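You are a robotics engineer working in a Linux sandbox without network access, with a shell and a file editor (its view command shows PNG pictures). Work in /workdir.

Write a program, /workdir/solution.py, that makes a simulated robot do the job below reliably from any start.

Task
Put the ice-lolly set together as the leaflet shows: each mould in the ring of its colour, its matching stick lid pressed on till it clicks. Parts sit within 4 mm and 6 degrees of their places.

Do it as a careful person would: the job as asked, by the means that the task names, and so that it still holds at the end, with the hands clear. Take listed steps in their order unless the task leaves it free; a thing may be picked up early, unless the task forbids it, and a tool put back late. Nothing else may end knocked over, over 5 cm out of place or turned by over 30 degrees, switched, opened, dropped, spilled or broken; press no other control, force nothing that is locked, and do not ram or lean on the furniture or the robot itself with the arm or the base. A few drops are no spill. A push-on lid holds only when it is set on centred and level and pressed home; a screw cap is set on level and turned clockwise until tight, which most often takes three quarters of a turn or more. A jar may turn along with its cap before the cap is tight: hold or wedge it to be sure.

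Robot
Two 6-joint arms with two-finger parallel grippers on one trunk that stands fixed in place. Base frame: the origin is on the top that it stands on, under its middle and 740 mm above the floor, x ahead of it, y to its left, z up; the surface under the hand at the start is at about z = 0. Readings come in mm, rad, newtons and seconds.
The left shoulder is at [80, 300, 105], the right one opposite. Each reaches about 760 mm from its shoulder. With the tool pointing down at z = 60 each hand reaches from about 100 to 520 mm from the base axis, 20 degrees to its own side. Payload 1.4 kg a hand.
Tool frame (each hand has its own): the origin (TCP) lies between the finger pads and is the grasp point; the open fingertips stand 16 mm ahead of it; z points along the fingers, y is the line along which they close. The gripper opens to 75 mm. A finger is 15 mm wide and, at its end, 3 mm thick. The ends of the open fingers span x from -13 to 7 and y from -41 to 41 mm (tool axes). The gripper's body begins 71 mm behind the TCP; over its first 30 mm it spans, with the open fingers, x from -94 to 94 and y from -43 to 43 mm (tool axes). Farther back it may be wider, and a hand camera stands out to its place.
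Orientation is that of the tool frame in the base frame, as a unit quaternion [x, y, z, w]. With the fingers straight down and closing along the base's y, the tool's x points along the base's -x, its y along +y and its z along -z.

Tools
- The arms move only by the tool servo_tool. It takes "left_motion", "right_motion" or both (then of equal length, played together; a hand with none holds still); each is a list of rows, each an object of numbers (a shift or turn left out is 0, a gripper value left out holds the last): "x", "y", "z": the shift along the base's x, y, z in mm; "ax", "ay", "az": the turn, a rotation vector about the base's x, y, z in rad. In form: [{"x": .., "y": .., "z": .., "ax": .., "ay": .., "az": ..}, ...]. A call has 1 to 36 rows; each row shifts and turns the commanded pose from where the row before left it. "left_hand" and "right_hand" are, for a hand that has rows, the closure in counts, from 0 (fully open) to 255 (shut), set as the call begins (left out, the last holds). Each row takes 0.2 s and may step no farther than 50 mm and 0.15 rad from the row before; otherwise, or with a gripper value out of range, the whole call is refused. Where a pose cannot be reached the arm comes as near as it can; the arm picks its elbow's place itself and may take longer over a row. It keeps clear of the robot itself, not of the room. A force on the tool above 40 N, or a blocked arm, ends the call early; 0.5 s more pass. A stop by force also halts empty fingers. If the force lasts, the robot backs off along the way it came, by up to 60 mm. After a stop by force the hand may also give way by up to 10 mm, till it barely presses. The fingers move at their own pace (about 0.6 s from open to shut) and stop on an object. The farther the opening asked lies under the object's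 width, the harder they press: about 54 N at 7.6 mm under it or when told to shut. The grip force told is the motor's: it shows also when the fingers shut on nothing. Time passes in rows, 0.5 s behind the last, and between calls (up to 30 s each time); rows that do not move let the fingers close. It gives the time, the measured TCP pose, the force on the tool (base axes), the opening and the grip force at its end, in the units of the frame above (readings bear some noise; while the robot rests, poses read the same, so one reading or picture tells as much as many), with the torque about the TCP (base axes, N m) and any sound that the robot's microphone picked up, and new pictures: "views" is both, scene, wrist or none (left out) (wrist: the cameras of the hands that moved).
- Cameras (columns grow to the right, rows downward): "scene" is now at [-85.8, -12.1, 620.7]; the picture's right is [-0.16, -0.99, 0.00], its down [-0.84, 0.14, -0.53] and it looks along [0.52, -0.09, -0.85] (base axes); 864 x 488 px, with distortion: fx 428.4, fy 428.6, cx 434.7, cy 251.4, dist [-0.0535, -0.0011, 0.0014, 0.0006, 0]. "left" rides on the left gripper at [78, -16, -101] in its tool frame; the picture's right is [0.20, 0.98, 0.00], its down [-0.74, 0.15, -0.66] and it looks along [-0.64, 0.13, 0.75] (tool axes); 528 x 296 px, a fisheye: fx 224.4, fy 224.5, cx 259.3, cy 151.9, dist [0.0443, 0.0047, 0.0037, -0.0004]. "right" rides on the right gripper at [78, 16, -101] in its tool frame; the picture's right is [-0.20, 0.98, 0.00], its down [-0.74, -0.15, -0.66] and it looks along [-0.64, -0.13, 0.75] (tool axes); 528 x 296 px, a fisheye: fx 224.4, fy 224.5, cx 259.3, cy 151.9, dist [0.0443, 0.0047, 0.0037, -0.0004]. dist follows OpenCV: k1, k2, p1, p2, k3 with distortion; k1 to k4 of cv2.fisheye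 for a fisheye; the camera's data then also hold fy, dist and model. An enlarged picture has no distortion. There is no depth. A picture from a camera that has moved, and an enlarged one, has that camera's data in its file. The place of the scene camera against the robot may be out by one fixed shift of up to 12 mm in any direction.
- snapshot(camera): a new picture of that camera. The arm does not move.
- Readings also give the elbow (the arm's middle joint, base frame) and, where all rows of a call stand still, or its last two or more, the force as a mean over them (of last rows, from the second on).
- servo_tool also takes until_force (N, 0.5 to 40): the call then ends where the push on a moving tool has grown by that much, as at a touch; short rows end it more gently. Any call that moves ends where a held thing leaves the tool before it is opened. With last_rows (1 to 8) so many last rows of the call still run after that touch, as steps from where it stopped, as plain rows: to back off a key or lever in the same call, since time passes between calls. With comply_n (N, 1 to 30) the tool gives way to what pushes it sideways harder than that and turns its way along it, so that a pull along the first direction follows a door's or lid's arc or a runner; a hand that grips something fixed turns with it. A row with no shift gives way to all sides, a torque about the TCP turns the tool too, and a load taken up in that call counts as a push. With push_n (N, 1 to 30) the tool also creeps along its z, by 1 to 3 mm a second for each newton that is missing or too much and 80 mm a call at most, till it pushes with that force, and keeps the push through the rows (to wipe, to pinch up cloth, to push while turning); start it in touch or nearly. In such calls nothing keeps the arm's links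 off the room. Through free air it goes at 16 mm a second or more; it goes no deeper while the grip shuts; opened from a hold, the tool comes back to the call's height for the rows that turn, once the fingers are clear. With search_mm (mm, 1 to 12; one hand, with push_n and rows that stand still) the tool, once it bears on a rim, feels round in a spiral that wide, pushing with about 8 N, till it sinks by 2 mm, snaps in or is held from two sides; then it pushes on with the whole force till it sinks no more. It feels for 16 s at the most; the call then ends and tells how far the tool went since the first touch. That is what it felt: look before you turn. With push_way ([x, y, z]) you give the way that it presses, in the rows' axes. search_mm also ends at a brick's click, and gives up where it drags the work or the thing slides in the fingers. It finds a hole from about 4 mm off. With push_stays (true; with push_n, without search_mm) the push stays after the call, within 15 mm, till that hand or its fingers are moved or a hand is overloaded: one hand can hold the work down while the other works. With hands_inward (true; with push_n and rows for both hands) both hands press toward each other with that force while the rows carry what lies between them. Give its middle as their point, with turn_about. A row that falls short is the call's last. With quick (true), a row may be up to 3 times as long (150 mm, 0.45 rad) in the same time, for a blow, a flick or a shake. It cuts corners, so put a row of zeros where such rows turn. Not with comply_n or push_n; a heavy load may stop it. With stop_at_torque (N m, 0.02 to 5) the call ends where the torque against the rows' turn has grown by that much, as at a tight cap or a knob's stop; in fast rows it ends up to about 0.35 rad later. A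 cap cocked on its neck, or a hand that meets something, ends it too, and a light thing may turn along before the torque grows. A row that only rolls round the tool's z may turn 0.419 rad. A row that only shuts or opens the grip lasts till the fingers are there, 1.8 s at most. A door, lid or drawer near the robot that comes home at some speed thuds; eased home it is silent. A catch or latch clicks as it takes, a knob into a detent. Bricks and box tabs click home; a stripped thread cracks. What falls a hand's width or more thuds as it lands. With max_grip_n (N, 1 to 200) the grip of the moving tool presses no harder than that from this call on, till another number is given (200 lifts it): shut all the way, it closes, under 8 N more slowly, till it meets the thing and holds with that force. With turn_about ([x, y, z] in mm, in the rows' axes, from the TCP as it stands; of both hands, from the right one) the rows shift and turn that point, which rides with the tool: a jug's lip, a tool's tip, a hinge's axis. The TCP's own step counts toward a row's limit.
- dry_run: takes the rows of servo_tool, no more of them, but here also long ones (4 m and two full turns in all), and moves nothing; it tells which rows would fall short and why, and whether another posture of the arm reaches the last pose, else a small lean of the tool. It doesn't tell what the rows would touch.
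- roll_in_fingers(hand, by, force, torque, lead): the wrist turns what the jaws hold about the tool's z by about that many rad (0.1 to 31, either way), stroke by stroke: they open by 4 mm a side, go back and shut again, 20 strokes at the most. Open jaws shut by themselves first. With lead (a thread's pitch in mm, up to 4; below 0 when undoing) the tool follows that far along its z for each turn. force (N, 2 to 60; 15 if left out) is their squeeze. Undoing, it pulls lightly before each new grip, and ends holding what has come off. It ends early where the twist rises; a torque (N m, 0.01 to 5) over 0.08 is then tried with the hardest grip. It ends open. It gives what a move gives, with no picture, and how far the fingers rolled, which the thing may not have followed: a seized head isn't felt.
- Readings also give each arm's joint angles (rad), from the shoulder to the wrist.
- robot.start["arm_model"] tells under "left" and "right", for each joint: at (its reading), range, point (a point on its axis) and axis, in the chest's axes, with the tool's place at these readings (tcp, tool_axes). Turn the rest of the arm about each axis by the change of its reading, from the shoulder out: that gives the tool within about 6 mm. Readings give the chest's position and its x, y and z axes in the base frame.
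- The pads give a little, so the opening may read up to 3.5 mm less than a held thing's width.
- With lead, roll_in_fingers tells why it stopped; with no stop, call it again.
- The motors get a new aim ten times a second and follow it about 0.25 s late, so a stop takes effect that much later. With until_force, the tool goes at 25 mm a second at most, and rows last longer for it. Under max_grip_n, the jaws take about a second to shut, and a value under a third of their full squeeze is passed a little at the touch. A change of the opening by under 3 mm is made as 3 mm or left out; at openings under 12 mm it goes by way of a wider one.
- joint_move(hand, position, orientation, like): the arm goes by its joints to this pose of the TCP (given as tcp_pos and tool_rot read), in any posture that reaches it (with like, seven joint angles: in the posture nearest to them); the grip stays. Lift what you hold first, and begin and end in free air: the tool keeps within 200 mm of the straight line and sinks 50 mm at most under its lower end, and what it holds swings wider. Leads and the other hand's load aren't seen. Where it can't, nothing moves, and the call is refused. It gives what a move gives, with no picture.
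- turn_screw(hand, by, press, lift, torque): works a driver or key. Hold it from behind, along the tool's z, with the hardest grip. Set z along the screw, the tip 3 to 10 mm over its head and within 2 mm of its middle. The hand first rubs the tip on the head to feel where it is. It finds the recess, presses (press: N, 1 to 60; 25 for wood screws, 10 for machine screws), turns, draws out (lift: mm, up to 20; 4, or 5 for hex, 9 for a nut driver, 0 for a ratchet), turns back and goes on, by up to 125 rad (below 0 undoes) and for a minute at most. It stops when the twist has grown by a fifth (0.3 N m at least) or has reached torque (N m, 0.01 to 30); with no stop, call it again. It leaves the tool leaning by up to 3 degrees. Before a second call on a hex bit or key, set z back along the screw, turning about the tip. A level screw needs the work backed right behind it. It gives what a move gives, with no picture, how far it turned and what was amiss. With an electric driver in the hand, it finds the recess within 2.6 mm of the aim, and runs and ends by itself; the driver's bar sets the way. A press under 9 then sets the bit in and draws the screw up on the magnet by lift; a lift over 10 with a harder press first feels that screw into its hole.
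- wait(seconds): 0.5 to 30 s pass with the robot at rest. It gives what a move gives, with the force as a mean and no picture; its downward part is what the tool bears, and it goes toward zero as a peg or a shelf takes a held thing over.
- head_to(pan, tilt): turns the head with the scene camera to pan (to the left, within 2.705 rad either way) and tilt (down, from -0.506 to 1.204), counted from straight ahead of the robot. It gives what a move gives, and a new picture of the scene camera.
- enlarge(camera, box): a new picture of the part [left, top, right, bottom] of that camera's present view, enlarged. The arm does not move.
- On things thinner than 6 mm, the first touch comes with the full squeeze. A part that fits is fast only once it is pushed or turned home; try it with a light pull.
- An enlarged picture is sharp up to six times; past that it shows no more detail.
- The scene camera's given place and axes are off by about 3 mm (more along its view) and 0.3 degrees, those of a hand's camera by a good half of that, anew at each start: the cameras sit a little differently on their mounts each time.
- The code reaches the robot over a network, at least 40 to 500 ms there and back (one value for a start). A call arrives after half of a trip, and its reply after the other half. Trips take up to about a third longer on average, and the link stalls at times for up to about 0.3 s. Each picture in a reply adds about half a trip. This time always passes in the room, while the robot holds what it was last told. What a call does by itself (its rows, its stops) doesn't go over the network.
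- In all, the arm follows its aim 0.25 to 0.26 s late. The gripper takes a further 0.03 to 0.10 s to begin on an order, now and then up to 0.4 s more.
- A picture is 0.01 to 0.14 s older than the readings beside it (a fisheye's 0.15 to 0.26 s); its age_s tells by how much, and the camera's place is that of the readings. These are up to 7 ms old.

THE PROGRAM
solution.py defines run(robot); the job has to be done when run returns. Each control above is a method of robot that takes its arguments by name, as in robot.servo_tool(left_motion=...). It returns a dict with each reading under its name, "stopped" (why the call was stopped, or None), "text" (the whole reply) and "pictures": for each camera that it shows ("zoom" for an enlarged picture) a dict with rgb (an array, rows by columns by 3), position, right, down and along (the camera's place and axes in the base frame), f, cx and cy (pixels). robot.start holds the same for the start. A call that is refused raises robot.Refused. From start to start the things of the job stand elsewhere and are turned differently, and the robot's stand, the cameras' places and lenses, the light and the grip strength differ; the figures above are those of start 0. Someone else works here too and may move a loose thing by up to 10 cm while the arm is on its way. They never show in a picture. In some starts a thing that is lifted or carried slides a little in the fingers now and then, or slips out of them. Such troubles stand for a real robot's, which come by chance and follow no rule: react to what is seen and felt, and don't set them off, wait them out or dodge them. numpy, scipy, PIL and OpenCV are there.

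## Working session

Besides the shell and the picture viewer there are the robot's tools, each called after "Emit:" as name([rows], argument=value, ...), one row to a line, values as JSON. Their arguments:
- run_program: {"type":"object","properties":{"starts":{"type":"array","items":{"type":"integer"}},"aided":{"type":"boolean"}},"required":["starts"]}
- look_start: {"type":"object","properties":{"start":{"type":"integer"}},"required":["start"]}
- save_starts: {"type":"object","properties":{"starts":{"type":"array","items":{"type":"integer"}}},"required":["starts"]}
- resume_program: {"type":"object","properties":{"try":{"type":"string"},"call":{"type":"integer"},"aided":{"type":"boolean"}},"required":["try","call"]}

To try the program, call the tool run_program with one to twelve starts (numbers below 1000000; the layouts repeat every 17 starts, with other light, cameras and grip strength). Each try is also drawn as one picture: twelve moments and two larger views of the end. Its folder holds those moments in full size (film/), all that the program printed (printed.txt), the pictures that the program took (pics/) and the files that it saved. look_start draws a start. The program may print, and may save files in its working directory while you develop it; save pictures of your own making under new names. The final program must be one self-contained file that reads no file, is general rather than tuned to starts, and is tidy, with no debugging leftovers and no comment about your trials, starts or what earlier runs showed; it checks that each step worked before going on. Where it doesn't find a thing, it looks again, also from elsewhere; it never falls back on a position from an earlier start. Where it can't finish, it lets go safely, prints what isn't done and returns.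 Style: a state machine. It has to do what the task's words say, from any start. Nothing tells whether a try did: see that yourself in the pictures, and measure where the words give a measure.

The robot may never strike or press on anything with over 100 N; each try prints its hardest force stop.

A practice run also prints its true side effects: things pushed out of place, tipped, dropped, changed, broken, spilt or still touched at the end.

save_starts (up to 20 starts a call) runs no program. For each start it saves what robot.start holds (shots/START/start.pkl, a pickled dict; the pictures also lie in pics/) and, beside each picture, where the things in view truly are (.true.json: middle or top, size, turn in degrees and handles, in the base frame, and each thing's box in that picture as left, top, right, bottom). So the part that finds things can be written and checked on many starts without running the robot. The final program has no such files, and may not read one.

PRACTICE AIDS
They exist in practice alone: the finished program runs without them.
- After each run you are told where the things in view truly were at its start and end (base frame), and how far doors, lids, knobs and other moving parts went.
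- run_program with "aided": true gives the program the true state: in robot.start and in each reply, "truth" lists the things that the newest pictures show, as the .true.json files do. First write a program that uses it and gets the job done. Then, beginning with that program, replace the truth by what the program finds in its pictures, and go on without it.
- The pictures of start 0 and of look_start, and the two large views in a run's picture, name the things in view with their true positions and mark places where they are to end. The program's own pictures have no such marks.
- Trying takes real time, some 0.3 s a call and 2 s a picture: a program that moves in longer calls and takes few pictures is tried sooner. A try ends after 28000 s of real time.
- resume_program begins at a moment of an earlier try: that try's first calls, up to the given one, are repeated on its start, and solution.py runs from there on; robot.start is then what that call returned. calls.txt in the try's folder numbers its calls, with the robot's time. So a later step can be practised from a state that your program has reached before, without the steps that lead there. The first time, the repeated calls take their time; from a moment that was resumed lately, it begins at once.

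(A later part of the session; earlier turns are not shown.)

Emit:
run_program(starts=[12,13,14,15,16])

```text
start 12: the program ran to its end; ended at 20 s after 18 calls; force stops 0; side effects: none; picture: runs/007_start12/film.png
truly, at the start (base frame, mm): steel lolly stand middle [345.0, -80.0, 34.0], turned -90.0 degrees; white rack plate middle [256.0, -379.0, 25.0], turned 84.0 degrees; green lolly mould middle [415.0, 305.0, 51.0], turned -90.0 degrees; purple lolly mould middle [518.0, 199.0, 51.0], turned 50.0 degrees; orange lolly mould middle [492.0, 67.0, 43.0], turned 174.0 degrees; yellow lolly mould middle [269.0, 308.0, 51.0], turned 119.0 degrees; red lolly mould middle [265.0, 199.0, 51.0], turned -87.0 degrees; blue lolly mould middle [330.0, 145.0, 51.0], turned -90.0 degrees; blue stick lid middle [437.0, -198.0, 24.0], turned 158.0 degrees; yellow stick lid middle [255.0, -610.0, 24.0], turned -100.0 degrees; red stick lid middle [704.0, -522.0, 24.0], turned -65.0 degrees; orange stick lid middle [490.0, -110.0, 24.0], turned -109.0 degrees; green stick lid middle [384.0, -629.0, 24.0], turned 145.0 degrees; purple stick lid middle [422.0, -465.0, 56.0], turned -90.0 degrees; left mould board middle [375.0, 225.0, 22.0], turned -90.0 degrees; right mould board middle [375.0, -385.0, 32.0], turned -90.0 degrees
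truly, at the end (base frame, mm): steel lolly stand middle [345.0, -80.0, 34.0], turned -90.0 degrees; white rack plate middle [256.0, -379.0, 25.0], turned 84.0 degrees; green lolly mould middle [415.0, 305.0, 51.0], turned -90.0 degrees; purple lolly mould middle [518.0, 199.0, 51.0], turned 50.0 degrees; orange lolly mould middle [492.0, 67.0, 43.0], turned 174.0 degrees; yellow lolly mould middle [269.0, 308.0, 51.0], turned 119.0 degrees; red lolly mould middle [265.0, 199.0, 51.0], turned -87.0 degrees; blue lolly mould middle [330.0, 145.0, 51.0], turned -90.0 degrees; blue stick lid middle [437.0, -198.0, 24.0], turned 158.0 degrees; yellow stick lid middle [255.0, -610.0, 24.0], turned -100.0 degrees; red stick lid middle [704.0, -522.0, 24.0], turned -65.0 degrees; orange stick lid middle [490.0, -110.0, 24.0], turned -109.0 degrees; green stick lid middle [384.0, -629.0, 24.0], turned 145.0 degrees; purple stick lid middle [422.0, -465.0, 56.0], turned -90.0 degrees

start 13: the program ran to its end; ended at 21 s after 18 calls; force stops 0; side effects: none; picture: runs/007_start13/film.png
truly, at the start (base frame, mm): steel lolly stand middle [326.0, 43.0, 34.0], turned 178.0 degrees; white rack plate middle [235.0, -321.0, 25.0], turned -99.0 degrees; green lolly mould middle [468.0, 426.0, 51.0], turned 84.0 degrees; purple lolly mould middle [489.0, 337.0, 51.0], turned -72.0 degrees; orange lolly mould middle [499.0, 78.0, 43.0], turned -37.0 degrees; yellow lolly mould middle [276.0, 425.0, 51.0], turned 176.0 degrees; red lolly mould middle [254.0, 342.0, 51.0], turned -24.0 degrees; blue lolly mould middle [315.0, 136.0, 25.0], turned 127.0 degrees; blue stick lid middle [498.0, -104.0, 24.0], turned -131.0 degrees; yellow stick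 lid middle [418.0, -324.0, 32.0], turned -131.0 degrees; red stick lid middle [493.0, -397.0, 56.0], turned -94.0 degrees; orange stick lid middle [374.0, -185.0, 32.0], turned 92.0 degrees; green stick lid middle [357.0, -392.0, 32.0], turned -71.0 degrees; purple stick lid middle [418.0, -392.0, 56.0], turned -94.0 degrees; right mould board middle [377.0, -309.0, 32.0], turned -94.0 degrees; left mould board middle [375.0, 325.0, 22.0], turned -90.0 degrees
truly, at the end (base frame, mm): steel lolly stand middle [326.0, 43.0, 34.0], turned 178.0 degrees; white rack plate middle [235.0, -321.0, 25.0], turned -99.0 degrees; green lolly mould middle [468.0, 426.0, 51.0], turned 84.0 degrees; purple lolly mould middle [489.0, 337.0, 51.0], turned -72.0 degrees; orange lolly mould middle [499.0, 78.0, 43.0], turned -37.0 degrees; yellow lolly mould middle [276.0, 425.0, 51.0], turned 176.0 degrees; red lolly mould middle [254.0, 342.0, 51.0], turned -24.0 degrees; blue lolly mould middle [315.0, 136.0, 25.0], turned 127.0 degrees; blue stick lid middle [498.0, -104.0, 24.0], turned -131.0 degrees; yellow stick lid middle [418.0, -324.0, 32.0], turned -131.0 degrees; red stick lid middle [493.0, -397.0, 56.0], turned -94.0 degrees; orange stick lid middle [374.0, -185.0, 32.0], turned 92.0 degrees; green stick lid middle [357.0, -392.0, 32.0], turned -71.0 degrees; purple stick lid middle [418.0, -392.0, 56.0], turned -94.0 degrees

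start 14: the program ran to its end; ended at 18 s after 18 calls; force stops 0; side effects: none; picture: runs/007_start14/film.png
truly, at the start (base frame, mm): steel lolly stand middle [270.0, -52.0, 34.0], turned -87.0 degrees; white rack plate middle [222.0, -385.0, 25.0], turned 99.0 degrees; green lolly mould middle [469.0, 308.0, 51.0], turned -39.0 degrees; purple lolly mould middle [458.0, 386.0, 51.0], turned -33.0 degrees; orange lolly mould middle [476.0, 109.0, 43.0], turned -160.0 degrees; yellow lolly mould middle [217.0, 326.0, 51.0], turned -152.0 degrees; red lolly mould middle [218.0, 243.0, 51.0], turned -179.0 degrees; blue lolly mould middle [427.0, 241.0, 51.0], turned -12.0 degrees; blue stick lid middle [450.0, 40.0, 24.0], turned 53.0 degrees; yellow stick lid middle [476.0, -578.0, 24.0], turned 148.0 degrees; red stick lid middle [369.0, -540.0, 24.0], turned -107.0 degrees; orange stick lid middle [444.0, -160.0, 24.0], turned -161.0 degrees; green stick lid middle [372.0, -335.0, 56.0], turned -90.0 degrees; purple stick lid middle [372.0, -415.0, 56.0], turned -90.0 degrees; left mould board middle [325.0, 275.0, 22.0], turned -90.0 degrees; right mould board middle [325.0, -335.0, 32.0], turned -90.0 degrees
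truly, at the end (base frame, mm): steel lolly stand middle [270.0, -52.0, 34.0], turned -87.0 degrees; white rack plate middle [222.0, -385.0, 25.0], turned 99.0 degrees; green lolly mould middle [469.0, 308.0, 51.0], turned -39.0 degrees; purple lolly mould middle [458.0, 386.0, 51.0], turned -33.0 degrees; orange lolly mould middle [476.0, 109.0, 43.0], turned -160.0 degrees; yellow lolly mould middle [217.0, 326.0, 51.0], turned -152.0 degrees; red lolly mould middle [218.0, 243.0, 51.0], turned -179.0 degrees; blue lolly mould middle [427.0, 241.0, 51.0], turned -12.0 degrees; blue stick lid middle [450.0, 40.0, 24.0], turned 53.0 degrees; yellow stick lid middle [476.0, -578.0, 24.0], turned 148.0 degrees; red stick lid middle [369.0, -540.0, 24.0], turned -107.0 degrees; orange stick lid middle [444.0, -160.0, 24.0], turned -161.0 degrees; green stick lid middle [372.0, -335.0, 56.0], turned -90.0 degrees; purple stick lid middle [372.0, -415.0, 56.0], turned -90.0 degrees

start 15: the program ran to its end; ended at 20 s after 18 calls; force stops 0; side effects: none; picture: runs/007_start15/film.png
truly, at the start (base frame, mm): steel lolly stand middle [316.0, 36.0, 34.0], turned 0.0 degrees; white rack plate middle [295.0, -268.0, 25.0], turned -85.0 degrees; green lolly mould middle [476.0, 373.0, 51.0], turned 78.0 degrees; purple lolly mould middle [415.0, 325.0, 51.0], turned -90.0 degrees; orange lolly mould middle [385.0, 133.0, 24.0], turned 20.0 degrees; yellow lolly mould middle [270.0, 432.0, 51.0], turned 145.0 degrees; red lolly mould middle [248.0, 349.0, 51.0], turned 66.0 degrees; blue lolly mould middle [478.0, 264.0, 51.0], turned -86.0 degrees; blue stick lid middle [492.0, -16.0, 24.0], turned 119.0 degrees; yellow stick lid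 middle [492.0, -251.0, 56.0], turned -85.0 degrees; red stick lid middle [565.0, -367.0, 24.0], turned -6.0 degrees; orange stick lid middle [410.0, -178.0, 56.0], turned -85.0 degrees; green stick lid middle [417.0, -258.0, 56.0], turned -85.0 degrees; purple stick lid middle [424.0, -337.0, 56.0], turned -85.0 degrees; right mould board middle [370.0, -262.0, 32.0], turned -85.0 degrees; left mould board middle [375.0, 325.0, 22.0], turned -90.0 degrees
truly, at the end (base frame, mm): steel lolly stand middle [316.0, 36.0, 34.0], turned 0.0 degrees; white rack plate middle [295.0, -268.0, 25.0], turned -85.0 degrees; green lolly mould middle [476.0, 373.0, 51.0], turned 78.0 degrees; purple lolly mould middle [415.0, 325.0, 51.0], turned -90.0 degrees; orange lolly mould middle [385.0, 133.0, 24.0], turned 20.0 degrees; yellow lolly mould middle [270.0, 432.0, 51.0], turned 145.0 degrees; red lolly mould middle [248.0, 349.0, 51.0], turned 66.0 degrees; blue lolly mould middle [478.0, 264.0, 51.0], turned -86.0 degrees; blue stick lid middle [492.0, -16.0, 24.0], turned 119.0 degrees; yellow stick lid middle [492.0, -251.0, 56.0], turned -85.0 degrees; red stick lid middle [565.0, -367.0, 24.0], turned -6.0 degrees; orange stick lid middle [410.0, -178.0, 56.0], turned -85.0 degrees; green stick lid middle [417.0, -258.0, 56.0], turned -85.0 degrees; purple stick lid middle [424.0, -337.0, 56.0], turned -85.0 degrees

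start 16: the program ran to its end; ended at 18 s after 18 calls; force stops 0; side effects: none; picture: runs/007_start16/film.png
truly, at the start (base frame, mm): steel lolly stand middle [381.0, 9.0, 34.0], turned 158.0 degrees; white rack plate middle [246.0, -279.0, 25.0], turned 177.0 degrees; green lolly mould middle [524.0, 263.0, 51.0], turned -9.0 degrees; purple lolly mould middle [516.0, 344.0, 51.0], turned 136.0 degrees; orange lolly mould middle [474.0, 191.0, 51.0], turned 89.0 degrees; yellow lolly mould middle [280.0, 404.0, 51.0], turned -162.0 degrees; red lolly mould middle [235.0, 293.0, 51.0], turned -70.0 degrees; blue lolly mould middle [324.0, 231.0, 51.0], turned -95.0 degrees; blue stick lid middle [497.0, -205.0, 56.0], turned -90.0 degrees; yellow stick lid middle [497.0, -285.0, 56.0], turned -90.0 degrees; red stick lid middle [559.0, -394.0, 24.0], turned -3.0 degrees; orange stick lid middle [373.0, -159.0, 32.0], turned -141.0 degrees; green stick lid middle [390.0, -373.0, 32.0], turned -27.0 degrees; purple stick lid middle [474.0, -445.0, 24.0], turned -37.0 degrees; right mould board middle [375.0, -285.0, 32.0], turned -90.0 degrees; left mould board middle [375.0, 307.0, 22.0], turned -95.0 degrees
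truly, at the end (base frame, mm): steel lolly stand middle [381.0, 9.0, 34.0], turned 158.0 degrees; white rack plate middle [246.0, -279.0, 25.0], turned 177.0 degrees; green lolly mould middle [524.0, 263.0, 51.0], turned -9.0 degrees; purple lolly mould middle [516.0, 344.0, 51.0], turned 136.0 degrees; orange lolly mould middle [474.0, 191.0, 51.0], turned 89.0 degrees; yellow lolly mould middle [280.0, 404.0, 51.0], turned -162.0 degrees; red lolly mould middle [235.0, 293.0, 51.0], turned -70.0 degrees; blue lolly mould middle [324.0, 231.0, 51.0], turned -95.0 degrees; blue stick lid middle [497.0, -205.0, 56.0], turned -90.0 degrees; yellow stick lid middle [497.0, -285.0, 56.0], turned -90.0 degrees; red stick lid middle [559.0, -394.0, 24.0], turned -3.0 degrees; orange stick lid middle [373.0, -159.0, 32.0], turned -141.0 degrees; green stick lid middle [390.0, -373.0, 32.0], turned -27.0 degrees; purple stick lid middle [474.0, -445.0, 24.0], turned -37.0 degrees
```

```bash
cd /workdir && ls && cat src/p1_geometry.py
```

```text
__pycache__
build.sh
cal1.pkl
cal1.py
cal2.py
cal3.py
core.py
dv.py
exp.py
mont.py
pics
runs
shots
solution.py
src
start0
v
import cv2
import numpy as np
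from scipy.optimize import least_squares
from scipy.spatial.transform import Rotation

# ---------------------------------------------------------------------------
# Rigid transforms (4 x 4 matrices, mm and rad)
# ---------------------------------------------------------------------------

EX, EY, EZ = np.eye(3)
rad = np.radians


def unit(v):
    v = np.asarray(v, float)
    return v / (np.linalg.norm(v, axis=-1, keepdims=True) + 1e-12)


def norm(v):
    return np.linalg.norm(v, axis=-1)


def wrap(angle):
    return (angle + np.pi) % (2 * np.pi) - np.pi


def angle_between(a, b):
    return float(np.arccos(np.clip(unit(a) @ unit(b), -1, 1)))


def rotvec(matrix):
    return Rotation.from_matrix(matrix[..., :3, :3]).as_rotvec()


def pose(position=(0, 0, 0), turn=(0, 0, 0)):
    T = np.eye(4)
    T[:3, :3] = cv2.Rodrigues(np.asarray(turn, float))[0]
    T[:3, 3] = position
    return T


def spin(axis, angle):
    """Turns about one coordinate axis (0, 1 or 2), for any array of angles."""
    angle = np.asarray(angle, float)
    T = np.tile(np.eye(4), angle.shape + (1, 1))
    i, j = (axis + 1) % 3, (axis + 2) % 3
    T[..., i, i] = T[..., j, j] = np.cos(angle)
    T[..., j, i] = np.sin(angle)
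    T[..., i, j] = -np.sin(angle)
    return T


def inv(T):
    out = np.array(T, float)
    out[..., :3, :3] = np.swapaxes(T[..., :3, :3], -1, -2)
    out[..., :3, 3] = -np.einsum("...ij,...j->...i", out[..., :3, :3], T[..., :3, 3])
    return out


def apply(T, points):
    return np.asarray(points, float) @ np.swapaxes(T[..., :3, :3], -1, -2) + (
        T[..., None, :3, 3] if T.ndim > 2 else T[:3, 3])


def shifted(T, shift):
    out = np.array(T, float)
    out[..., :3, 3] += shift
    return out


def turned(T, turn, about):
    """T turned by a rotation vector about a fixed point."""
    return pose(about, turn) @ pose(-np.asarray(about, float)) @ T


def turn_from_to(a, b):
    return unit(np.cross(a, b)) * angle_between(a, b)


def flat_pose(x, y, z, yaw):
    return pose((x, y, z), (0, 0, yaw))


def yaw_of(T):
    return float(np.arctan2(T[1, 0], T[0, 0]))


def axial_pose(origin, axis):
    """Pose of a round part: z along its axis, y level."""
    tilt, yaw = np.arccos(np.clip(unit(axis)[2], -1, 1)), np.arctan2(axis[1], axis[0])
    return shifted(spin(2, yaw) @ spin(1, tilt), origin)


def blend(A, B, shares):
    """Poses on the straight way from A to B."""
    shares = np.asarray(shares, float)[:, None]
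    out = np.tile(np.eye(4), (len(shares), 1, 1))
    out[:, :3, :3] = Rotation.from_rotvec(shares * rotvec(B @ inv(A))).as_matrix() @ A[:3, :3]
    out[:, :3, 3] = A[:3, 3] + shares * (B[:3, 3] - A[:3, 3])
    return out


def apart(A, B):
    """Distance and angle between two poses."""
    return float(norm(A[:3, 3] - B[:3, 3])), float(norm(rotvec(A @ inv(B))))


# ---------------------------------------------------------------------------
# Arm kinematics. Joints are counted as for the right arm: base, shoulder,
# elbow, wrist pitch, wrist yaw (0 = straight), roll.
# ---------------------------------------------------------------------------

HANDS = ("left", "right")
ARM_BASE = {"left": np.array([60.0, 300.0, 0.0]), "right": np.array([60.0, -300.0, 0.0])}
SHOULDER = np.array([20.0, 0.0, 105.1])
UPPER_ARM = 264.0
FOREARM = np.array([-60.0, 0.0, 245.0])
WRIST = 73.6
TOOL = np.array([44.0, 0.0, 166.7])
JOINT_LOW = np.array([-2.58, -1.535, 0.035, -1.535, -1.535, -2.059])
JOINT_HIGH = np.array([2.58, 2.059, 3.054, 1.535, 1.535, 2.059])


def joints_from_reading(hand, reading):
    mirror = 1.0 if hand == "right" else -1.0
    a = np.asarray(reading, float)
    return np.array([mirror * a[0], a[1], a[3], a[4], mirror * (a[5] - np.pi / 2), mirror * a[6]])


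def link_frames(hand, q):
    """Frames at the six joints and at the TCP."""
    q = np.asarray(q, float)
    frames = [shifted(spin(2, q[..., 0]), ARM_BASE[hand])]
    steps = ((SHOULDER, 1), (UPPER_ARM * EZ, 1), (FOREARM, 1), (WRIST * EZ, 0), (0 * EZ, 2))
    for k, (offset, axis) in enumerate(steps):
        frames.append(frames[-1] @ shifted(spin(axis, q[..., k + 1]), offset))
    frames.append(frames[-1] @ pose(TOOL))
    return frames


def forward(hand, q):
    return link_frames(hand, q)[-1]


def inverse(hand, T):
    """Joint angles for tool poses, and how far (rad) they stay inside their ranges."""
    R = T[..., :3, :3]
    w = T[..., :3, 3] - R @ TOOL - ARM_BASE[hand]
    base = np.arctan2(w[..., 1], w[..., 0])
    M = spin(2, -base)[..., :3, :3] @ R
    pitch = (np.arctan2(M[..., 0, 2], M[..., 2, 2]) + 0.5) % (2 * np.pi) - 0.5
    yaw = -np.arcsin(np.clip(M[..., 1, 2], -1, 1))
    roll = np.arctan2(M[..., 1, 0], M[..., 1, 1])
    out = np.hypot(w[..., 0], w[..., 1])
    r = out - SHOULDER[0] - WRIST * np.sin(pitch)
    z = w[..., 2] - SHOULDER[2] - WRIST * np.cos(pitch)
    span, fore = np.hypot(r, z) + 1e-9, norm(FOREARM)
    bend = np.arccos(np.clip((span ** 2 - UPPER_ARM ** 2 - fore ** 2) / (2 * UPPER_ARM * fore), -1, 1))
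    shoulder = np.arctan2(r, z) - np.arctan2(fore * np.sin(bend), UPPER_ARM + fore * np.cos(bend))
    elbow = bend - np.arctan2(FOREARM[0], FOREARM[2])
    q = np.stack([base, shoulder, elbow, pitch - shoulder - elbow, yaw, roll], -1)
    room = np.minimum(q - JOINT_LOW, JOINT_HIGH - q).min(-1)
    stretch = np.where(bend > 0, bend - 0.3, (UPPER_ARM + fore - span) / 200 - 0.3)
    return q, np.minimum(np.minimum(room, stretch / 2), (out - 90) / 200)
```

```bash
cd /workdir && cat src/p2_vision.py && cat dv.py exp.py solution.py build.sh mont.py
```

```text
# ---------------------------------------------------------------------------
# The parts. Round ones are unions of convex pieces, each a list of circles
# (height along the axis, radius). A mould's origin is the middle of its
# mouth, a lid's the middle of its disc's underside: on the mould they agree.
# ---------------------------------------------------------------------------

class Shape:
    def __init__(self, *pieces):
        self.pieces = [np.array(piece, float) for piece in pieces]
        self.height, self.radius = np.vstack(self.pieces).T
        sizes = [len(piece) for piece in pieces]
        self.first = np.cumsum([0] + sizes[:-1])
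        self.piece_of = np.repeat(np.arange(len(sizes)), sizes)
        self.middle = (self.height.min() + self.height.max()) / 2

    def rims(self, T, count=32):
        """Points round the circles of each piece."""
        a = np.linspace(0, 2 * np.pi, count, endpoint=False)
        return [apply(T, np.stack([np.outer(p[:, 1], np.cos(a)), np.outer(p[:, 1], np.sin(a)),
                                   np.outer(p[:, 0], 1 + 0 * a)], -1).reshape(-1, 3)) for p in self.pieces]


MOULD = Shape([(0, 21), (-14, 21)], [(-14, 18), (-57, 18), (-85, 11.5)])
LID = Shape([(4, 8), (32, 8), (34.8, 6.8), (36, 4)], [(0, 21.5), (3, 21.5), (4, 20.5)],
            [(0, 15.5), (-6, 15.5), (-8, 13.5)], [(-8, 4), (-49, 4), (-52, 1.5)])
RING = Shape([(0, 27)])
SHAPES = {"mould": MOULD, "lid": LID}

# The plate's origin is the middle of its upper face; its large hole is at +x.
RINGS = {"yellow": (64, 46), "orange": (0, 46), "red": (-64, 46),
         "purple": (64, -46), "blue": (0, -46), "green": (-64, -46)}
COLOURS = tuple(RINGS)
PLATE_RINGS = [(colour, RING, pose((x, y, 0))) for colour, (x, y) in RINGS.items()]

# Lowest and highest hue and least saturation, after white balance.
HUES = {"red": (-14, 11, 0.45), "orange": (14, 34, 0.58), "yellow": (37, 64, 0.48),
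        "green": (85, 142, 0.36), "blue": (207, 234, 0.42), "purple": (250, 300, 0.36),
        "teal": (150, 206, 0.13)}


# ---------------------------------------------------------------------------
# Pictures
# ---------------------------------------------------------------------------

def white_of(rgb):
    """The colour of the table top, which is the brightest large thing in view."""
    image = cv2.blur(rgb, (5, 5)).reshape(-1, 3).astype(float)
    grey = image.mean(1)
    low, high = np.percentile(grey, [85, 98])
    return np.median(image[(grey >= low) & (grey <= high)], axis=0)


def camera_pose(picture):
    T = np.eye(4)
    u, _, vt = np.linalg.svd(np.stack([picture["right"], picture["down"], picture["along"]], 1))
    T[:3, :3], T[:3, 3] = u @ vt, picture["position"]
    return T


class View:
    """A white-balanced picture with its camera's lens and pose."""

    def __init__(self, picture, white, T):
        self.T = T
        self.image = picture["rgb"].astype(np.float32) / np.float32(white)
        self.size = np.array(self.image.shape[1::-1])
        self.focal = np.array([picture["f"], picture.get("fy", picture["f"])], float)
        self.centre = np.array([picture["cx"], picture["cy"]], float) - 0.5
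        self.model = picture.get("model")
        self.dist = np.asarray(picture.get("dist", ()), float)
        self.hsv = cv2.cvtColor(cv2.GaussianBlur(self.image, (0, 0), 0.9), cv2.COLOR_RGB2HSV)
        self.masks = {}

    def project(self, points):
        x, y, z = np.moveaxis(apply(inv(self.T), points), -1, 0)
        k = self.dist
        if self.model == "fisheye":
            r = np.hypot(x, y) + 1e-9
            t = np.minimum(np.arctan2(r, z), 1.7)
            scale = t * (1 + k[0] * t ** 2 + k[1] * t ** 4 + k[2] * t ** 6 + k[3] * t ** 8) / r
            x, y = x * scale, y * scale
        else:
            x, y = x / np.maximum(z, 1.0), y / np.maximum(z, 1.0)
            if self.model:
                r = np.minimum(x * x + y * y, 3.0)
                scale = 1 + k[0] * r + k[1] * r ** 2 + k[4] * r ** 3
                x, y = (x * scale + 2 * k[2] * x * y + k[3] * (r + 2 * x * x),
                        y * scale + k[2] * (r + 2 * y * y) + 2 * k[3] * x * y)
        return np.stack([x, y], -1) * self.focal + self.centre

    def rays(self, pixels):
        xy = (np.asarray(pixels, float).reshape(-1, 2) - self.centre) / self.focal
        k = self.dist
        if self.model == "fisheye":
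            seen = t = norm(xy) + 1e-9
            for _ in range(8):
                t = seen / (1 + k[0] * t ** 2 + k[1] * t ** 4 + k[2] * t ** 6 + k[3] * t ** 8)
            local = np.c_[xy * (np.sin(t) / seen)[:, None], np.cos(t)]
        else:
            if self.model:
                xy = cv2.undistortPoints(xy[:, None], np.eye(3), k)[:, 0]
            local = np.c_[xy, np.ones(len(xy))]
        return unit(local) @ self.T[:3, :3].T

    def on_level(self, pixels, z):
        """Where the pixels' rays meet the level plane at height z."""
        d = self.rays(pixels)
        return self.T[:3, 3] + d * ((z - self.T[2, 3]) / np.minimum(d[:, 2], -0.02))[:, None]

    def shows(self, pixels, border=3):
        inside = np.all((pixels >= border) & (pixels <= self.size - 1 - border), axis=-1)
        if self.model == "fisheye":
            inside &= norm(pixels - self.centre) < 250
        return inside

    def sample(self, image, pixels):
        pixels = np.asarray(pixels, np.float32)
        return cv2.remap(image, pixels[..., 0], pixels[..., 1], cv2.INTER_LINEAR, borderMode=cv2.BORDER_REPLICATE)

    def mask(self, colour):
        if colour not in self.masks:
            low, high, saturation = HUES[colour]
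            h, s, v = np.moveaxis(self.hsv, -1, 0)
            found = ((h - low) % 360 <= high - low) & (s > saturation) & (s * v > 0.03)
            found = cv2.medianBlur(found.astype(np.uint8), 3)
            self.masks[colour] = cv2.morphologyEx(found, cv2.MORPH_CLOSE, np.ones((3, 3), np.uint8))
        return self.masks[colour]

    def silhouette(self, shape, T):
        image = np.zeros(self.image.shape[:2], np.uint8)
        for rim in shape.rims(T):
            hull = cv2.convexHull(np.round(np.clip(self.project(rim), -4e3, 4e3) * 8).astype(np.int32))
            cv2.fillConvexPoly(image, hull, 1, shift=3)
        return image

    def outline(self, colour, mask=None, count=150):
        """Rays along the outer edge of a colour, placed to a fraction of a pixel."""
        mask = self.mask(colour) if mask is None else mask
        points, normals = [np.zeros((0, 2))], [np.zeros((0, 2))]
        for contour in cv2.findContours(mask, cv2.RETR_EXTERNAL, cv2.CHAIN_APPROX_NONE)[0]:
            if len(contour) >= 14:
                c = contour[:, 0].astype(float)
                along = sum(np.roll(c, -k, 0) - np.roll(c, k, 0) for k in (1, 2, 3, 4))
                points.append(c)
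                normals.append(unit(np.c_[-along[:, 1], along[:, 0]]))
        points, normals = np.vstack(points), np.vstack(normals)
        keep = np.flatnonzero(self.shows(points))
        keep = keep[::max(1, len(keep) // count)]
        if len(keep) == 0:
            return Outline(*np.zeros((3, 0, 3)), np.zeros(0))
        points, normals = points[keep], normals[keep]
        steps = np.linspace(-2.5, 3.0, 23)
        strip = self.sample(self.image, points[:, None] + steps[:, None] * normals[:, None])
        light = strip ** 2
        chroma = light - 0.5 * light.mean(-1, keepdims=True)
        level = np.einsum("nkc,nc->nk", chroma, unit(chroma[:, :3].mean(1) - chroma[:, -3:].mean(1)))
        inner, outer = level[:, :4].mean(1, keepdims=True), level[:, -4:].mean(1, keepdims=True)
        share = np.clip(((level - outer) / (inner - outer + 1e-6) - 0.5) * 2 + 0.5, 0, 1)
        points = points + (steps[0] + (share.sum(1) - 0.5) * (steps[1] - steps[0]))[:, None] * normals
        rays = self.rays(points)
        outward = self.rays(points + normals) - rays
        return Outline(np.tile(self.T[:3, 3], (len(rays), 1)), rays, unit(outward), norm(outward))


class Outline:
    """Rays that graze a thing: origin, direction, outward normal and the angle of one pixel."""

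    def __init__(self, origin, ray, outward, pixel):
        self.origin, self.ray, self.outward, self.pixel = origin, ray, outward, pixel

    def __len__(self):
        return len(self.ray)

    def __getitem__(self, index):
        return Outline(self.origin[index], self.ray[index], self.outward[index], self.pixel[index])

    def __add__(self, other):
        return Outline(*(np.concatenate([a, b]) for a, b in zip(vars(self).values(), vars(other).values())))

    def moved(self, T):
        return Outline(apply(T, self.origin), self.ray @ T[:3, :3].T, self.outward @ T[:3, :3].T, self.pixel)


# ---------------------------------------------------------------------------
# Fitting round parts to outlines
# ---------------------------------------------------------------------------

COARSE_TURNS = np.linspace(0, np.pi, 19)
FINE_TURNS = np.linspace(-1, 1, 11) * np.pi / 22


def ray_gap(shape, T, outline):
    """For each ray: its signed distance from the part's silhouette, the normal and the nearest point."""
    o, d, axis, origin = outline.origin, outline.ray, T[:3, 2], T[:3, 3]
    rows = np.arange(len(d))
    cosine = d @ axis
    sine = np.sqrt(np.maximum(1 - cosine ** 2, 1e-12))
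    e1 = (axis - cosine[:, None] * d) / sine[:, None]
    u = np.sum((o - origin) * e1, 1)
    across = o - origin - u[:, None] * e1 - np.sum((o - origin) * d, 1)[:, None] * d
    v, e2 = norm(across), unit(across)

    def gaps(turns):
        c, s = np.cos(turns), np.sin(turns)
        reach = ((sine[:, None] * c)[..., None] * shape.height
                 + np.hypot(cosine[:, None] * c, s)[..., None] * shape.radius)
        return (u[:, None] * c + v[:, None] * s)[..., None] - reach

    coarse = np.minimum.reduceat(gaps(COARSE_TURNS[None]), shape.first, axis=2)
    piece = coarse.max(1).argmin(1)
    turns = COARSE_TURNS[coarse[rows, :, piece].argmax(1)][:, None] + FINE_TURNS
    fine = np.where((shape.piece_of == piece[:, None])[:, None], gaps(turns), np.inf)
    best = fine.min(2).argmax(1)
    circle = fine[rows, best].argmin(1)
    turn = turns[rows, best][:, None]
    normal = np.cos(turn) * e1 + np.sin(turn) * e2
    on_rim = (origin + shape.height[circle, None] * axis
              + shape.radius[circle, None] * unit(normal - (normal @ axis)[:, None] * axis))
    side = np.cross(axis, normal)
    slant = np.sum(d * side, 1)
    depth = (np.sum((origin - o) * side, 1) * slant + 0.02 * np.sum((on_rim - o) * d, 1)) / (slant ** 2 + 0.02)
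    return fine[rows, best, circle], normal, o + depth[:, None] * d


def body_gaps(body, T, outlines):
    """ray_gap for a rigid group of (colour, shape, pose) members, with each ray's noise and agreement."""
    out = []
    for colour, outline in outlines.items():
        members = [ray_gap(shape, T @ local, outline) for c, shape, local in body if c == colour and len(outline)]
        if members:
            gap, normal, point = (np.array(x) for x in zip(*members))
            pick = gap.argmin(0), np.arange(len(outline))
            gap, normal, point = gap[pick], normal[pick], point[pick]
            noise = np.hypot(0.35 * outline.pixel * norm(point - outline.origin), 0.08)
            out.append((gap, normal, point, noise, np.sum(normal * outline.outward, 1)))
    if not out:
        return np.zeros(0), np.zeros((0, 3)), np.zeros((0, 3)), np.zeros(0), np.zeros(0)
    return [np.concatenate(x) for x in zip(*out)]


class Fit:
    """A fitted pose, with the rays that agree with it and its uncertainty (shift, turn)."""

    def __init__(self, T, gap, noise, good, information):
        self.T, self.gap, self.noise, self.good, self.information = T, gap, noise, good, information
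        self.count = int(good.sum())
        self.share = self.count / max(len(good), 1)

    def doubt(self):
        return np.sqrt(np.diag(np.linalg.inv(self.information)))


def fit_body(body, T, outlines, slack, scales=(12, 8, 5, 3, 2, 1.2, 0.7, 0.4, 0.3, 0.3), prior=None):
    """Moves a body until its silhouette meets the outlines.

    slack is how far the pose may be expected to lie from the prior (the starting pose unless given):
    three shifts of the origin and three turns, along the axes of the outlines' frame.
    """
    prior = T if prior is None else prior
    stiffness = np.diag(1 / np.square(slack)) if np.ndim(slack) == 1 else slack
    for scale in scales:
        gap, normal, point, noise, agreement = body_gaps(body, T, outlines)
        width = np.maximum(scale, 2.5 * noise)
        weight = (agreement > (0.3 if scale > 4 else 0.8)) / (1 + (gap / width) ** 2) ** 2
        weight = weight / np.maximum(2.5 * noise, 0.3 * scale) ** 2
        J = np.c_[normal, np.cross(point - T[:3, 3], normal)]
        information = J.T @ (weight[:, None] * J) + stiffness
        strayed = np.r_[T[:3, 3] - prior[:3, 3], cv2.Rodrigues(T[:3, :3] @ prior[:3, :3].T)[0][:, 0]]
        step = np.linalg.solve(information, J.T @ (weight * gap) - stiffness @ strayed)
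        step *= min(1.0, 0.35 / (norm(step[3:]) + 1e-9))
        T = shifted(turned(T, step[3:], T[:3, 3]), step[:3])
    gap, _, _, noise, agreement = body_gaps(body, T, outlines)
    return Fit(T, gap, noise, (np.abs(gap) < np.maximum(3 * noise, 0.5)) & (agreement > 0.8), information)


def stitch(tiles):
    """Joins enlarged pictures of one camera pose into one large pinhole picture."""
    f = float(np.median([tile["f"] for tile in tiles]))
    corners = np.array([(np.array(corner) - (t["cx"], t["cy"])) * f / t["f"]
                        for t in tiles for corner in ((0, 0), t["rgb"].shape[1::-1])])
    centre = -corners.min(0)
    size = tuple(int(n) for n in corners.max(0) + centre)
    rgb = np.zeros(size[::-1] + (3,), np.uint8)
    for tile in tiles:
        scale = f / tile["f"]
        offset = centre - 0.5 - scale * (np.array([tile["cx"], tile["cy"]]) - 0.5)
        M = np.array([[scale, 0, offset[0]], [0, scale, offset[1]]])
        cv2.warpAffine(tile["rgb"], M, size, rgb, cv2.INTER_LINEAR, cv2.BORDER_TRANSPARENT)
    return dict(tiles[0], rgb=rgb, f=f, cx=centre[0], cy=centre[1])
import json, cv2, numpy as np
def load(path):
    path=path[:-4] if path.endswith('.png') else path
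    c=json.load(open(path+'.json'))
    for k in ('position','right','down','along'): c[k]=np.array(c[k],float)
    c['rgb']=cv2.imread(path+'.png')[:,:,::-1].copy()
    return c
def proj(c,P):
    d=np.asarray(P,float)-c['position']
    x,y,z=d@c['right'],d@c['down'],d@c['along']
    m=c.get('model')
    if m=='fisheye':
        r=np.hypot(x,y)+1e-9; t=np.arctan2(r,z); k=c['dist']
        s=t*(1+k[0]*t**2+k[1]*t**4+k[2]*t**6+k[3]*t**8)/r; x,y=x*s,y*s
    else:
        x,y=x/z,y/z
        if m:
            k=c['dist']; r=x*x+y*y; s=1+k[0]*r+k[1]*r*r+k[4]*r**3
            x,y=x*s+2*k[2]*x*y+k[3]*(r+2*x*x),y*s+k[2]*(r+2*y*y)+2*k[3]*x*y
    return np.stack([c['cx']+c['f']*x,c['cy']+c.get('fy',c['f'])*y],-1)
def rect(c,o,ex,ey,w,h,s):
    X,Y=np.meshgrid((np.arange(int(w*s))+.5)/s-w/2,(np.arange(int(h*s))+.5)/s-h/2)
    uv=proj(c,np.array(o)+X[...,None]*np.array(ex)-Y[...,None]*np.array(ey)).astype(np.float32)
    return cv2.remap(c['rgb'],uv[...,0],uv[...,1],cv2.INTER_CUBIC)
def grid(im,w,h,s,step=10):
    im=im.copy()
    for x in range(-(int(w/2)//step)*step,int(w/2)+1,step):
        u=int((x+w/2)*s); cv2.line(im,(u,0),(u,8),(255,255,0),1); cv2.putText(im,str(x),(u-10,20),0,0.35,(255,255,0),1)
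        for y in range(-(int(h/2)//step)*step,int(h/2)+1,step):
            v=int((h/2-y)*s); cv2.circle(im,(u,v),1,(0,255,255),-1)
    for y in range(-(int(h/2)//step)*step,int(h/2)+1,step):
        v=int((h/2-y)*s); cv2.putText(im,str(y),(2,v+4),0,0.35,(255,255,0),1)
    return im
def save(f,rgb): cv2.imwrite(f,np.ascontiguousarray(rgb[:,:,::-1]))
def overlay(view, items, scale=1, pts=None):
    im=np.clip(view.image*200,0,255).astype(np.uint8)
    im=cv2.resize(im,None,fx=scale,fy=scale,interpolation=cv2.INTER_CUBIC)
    for shape,T in items:
        m=np.zeros(im.shape[:2],np.uint8)
        for rim in shape.rims(T,64):
            uv=(np.clip(view.project(rim),-3e3,3e3)+.5)*scale-.5
            cv2.fillConvexPoly(m,cv2.convexHull(np.round(uv*8).astype(np.int32)),1,shift=3)
        cv2.drawContours(im,cv2.findContours(m,cv2.RETR_EXTERNAL,cv2.CHAIN_APPROX_NONE)[0],-1,(0,255,255),1)
    return np.ascontiguousarray(im[:,:,::-1])
def truth(s):
    T={}
    for cam in ('left','right','scene'):
        for o in json.load(open(f'/workdir/shots/{s}/pics/000_{cam}.true.json'))['things']: T[o['name']]=o
    return T
import sys; sys.path.insert(0,'/workdir')
from core import *
import pickle
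np.set_printoptions(precision=2,suppress=True,linewidth=160)
class X:
    def __init__(s,robot):
        s.robot=robot; s.r=robot.start; s.cmd={h:s.T(h) for h in HANDS}; s.log=[]
    def T(s,h): return pose(s.r[h+'_tcp_pos'],Rotation.from_quat(s.r[h+'_tool_rot']).as_rotvec())
    def q(s,h): return joints_from_reading(h,s.r[h+'_joint angles'])
    def rows(s,h,Ts,**k):
        rows=[]
        for T in Ts:
            c=s.cmd[h]; rows.append(dict(zip(('x','y','z','ax','ay','az'),map(float,np.r_[T[:3,3]-c[:3,3],rotvec(T@inv(c))])))); s.cmd[h]=T
        for i in range(0,len(rows),36):
            s.r=s.robot.servo_tool(**{h+'_motion':rows[i:i+36]},**k)
            extra=[l for l in s.r['text'].split('\n') if not l.startswith(('left_','right_','time','chest','head'))and 'allow a turn' not in l]
            if extra or s.r['stopped']: print('   !',s.r['stopped'],extra)
        return s.r
    def jpath(s,h,q):
        q0=inverse(h,s.cmd[h])[0]
        for n in range(1,200):
            Ts=forward(h,q0+np.linspace(0,1,n+1)[:,None]*(q-q0))
            if all(apart(a,b)[0]<35 and apart(a,b)[1]<0.13 for a,b in zip(Ts,Ts[1:])): return Ts[1:]
    def joints(s,h,q,**k): return s.rows(h,s.jpath(h,q),**k)
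    def line(s,h,T,step=25,**k):
        d,a=apart(s.cmd[h],T); n=int(max(1,np.ceil(d/step),np.ceil(a/0.12)))
        return s.rows(h,blend(s.cmd[h],T,np.arange(1,n+1)/n),**k)
    def err(s,h,T=None):
        T=s.cmd[h] if T is None else T
        M=s.T(h); return np.r_[M[:3,3]-T[:3,3],np.degrees(rotvec(M@inv(T)))]
PTS=np.array([[0,0,16],[94,0,-85],[-94,43,-71],[-94,-43,-71],[0,70,-60],[0,-70,-60],[-43,0,-240]])
def low(T): return apply(T,PTS)[...,2].min()
import sys; sys.path.insert(0,'/workdir')
from exp import *
def run(robot):
    x=X(robot)
    for h in HANDS:
        m=1 if h=='left' else -1
        q=x.q(h); q1=q.copy(); q1[1]-=0.15; q1[2]-=0.15;q1[3]=1.4
        x.joints(h,q1)
        x.joints(h,np.array([q[0],-0.3,1.6,1.4,0,0]))
        x.joints(h,np.array([m*2.4,-0.3,1.6,1.4,0,0]))
        x.joints(h,np.array([m*2.4,0.15,1.35,1.45,0,0]))
    r=robot.head_to(pan=-0.12,tilt=0.97); p=r['pictures']['scene']; H,W=p['rgb'].shape[:2]
    tiles=[robot.enlarge(camera='scene',box=[int(i*(W-304)/2),int(j*(H-171)/2),int(i*(W-304)/2)+304,int(j*(H-171)/2)+171])['pictures']['zoom'] for j in range(3) for i in range(3)]
    pickle.dump((robot.start,r,stitch(tiles)),open('survey.pkl','wb'))
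#!/bin/bash
cd /workdir; cat src/p?_*.py > core.py
import sys, cv2, numpy as np
def mont(files, out, cols=2, w=None, labels=None):
    ims=[cv2.imread(f) if isinstance(f,str) else f for f in files]
    if w: ims=[cv2.resize(i,(w,int(i.shape[0]*w/i.shape[1])),interpolation=cv2.INTER_AREA) for i in ims]
    H=max(i.shape[0] for i in ims); W=max(i.shape[1] for i in ims)
    rows=(len(ims)+cols-1)//cols
    M=np.zeros((rows*H,cols*W,3),np.uint8)
    for k,i in enumerate(ims):
        M[k//cols*H:k//cols*H+i.shape[0],k%cols*W:k%cols*W+i.shape[1]]=i
        lab=labels[k] if labels else (files[k].split('/')[-1][:-4] if isinstance(files[k],str) else str(k))
        cv2.putText(M,lab,(k%cols*W+3,k//cols*H+14),0,0.45,(0,255,255),1)
    cv2.imwrite(out,M)
if __name__=='__main__':
    mont(sys.argv[4:],sys.argv[1],int(sys.argv[2]),int(sys.argv[3]) or None)
```

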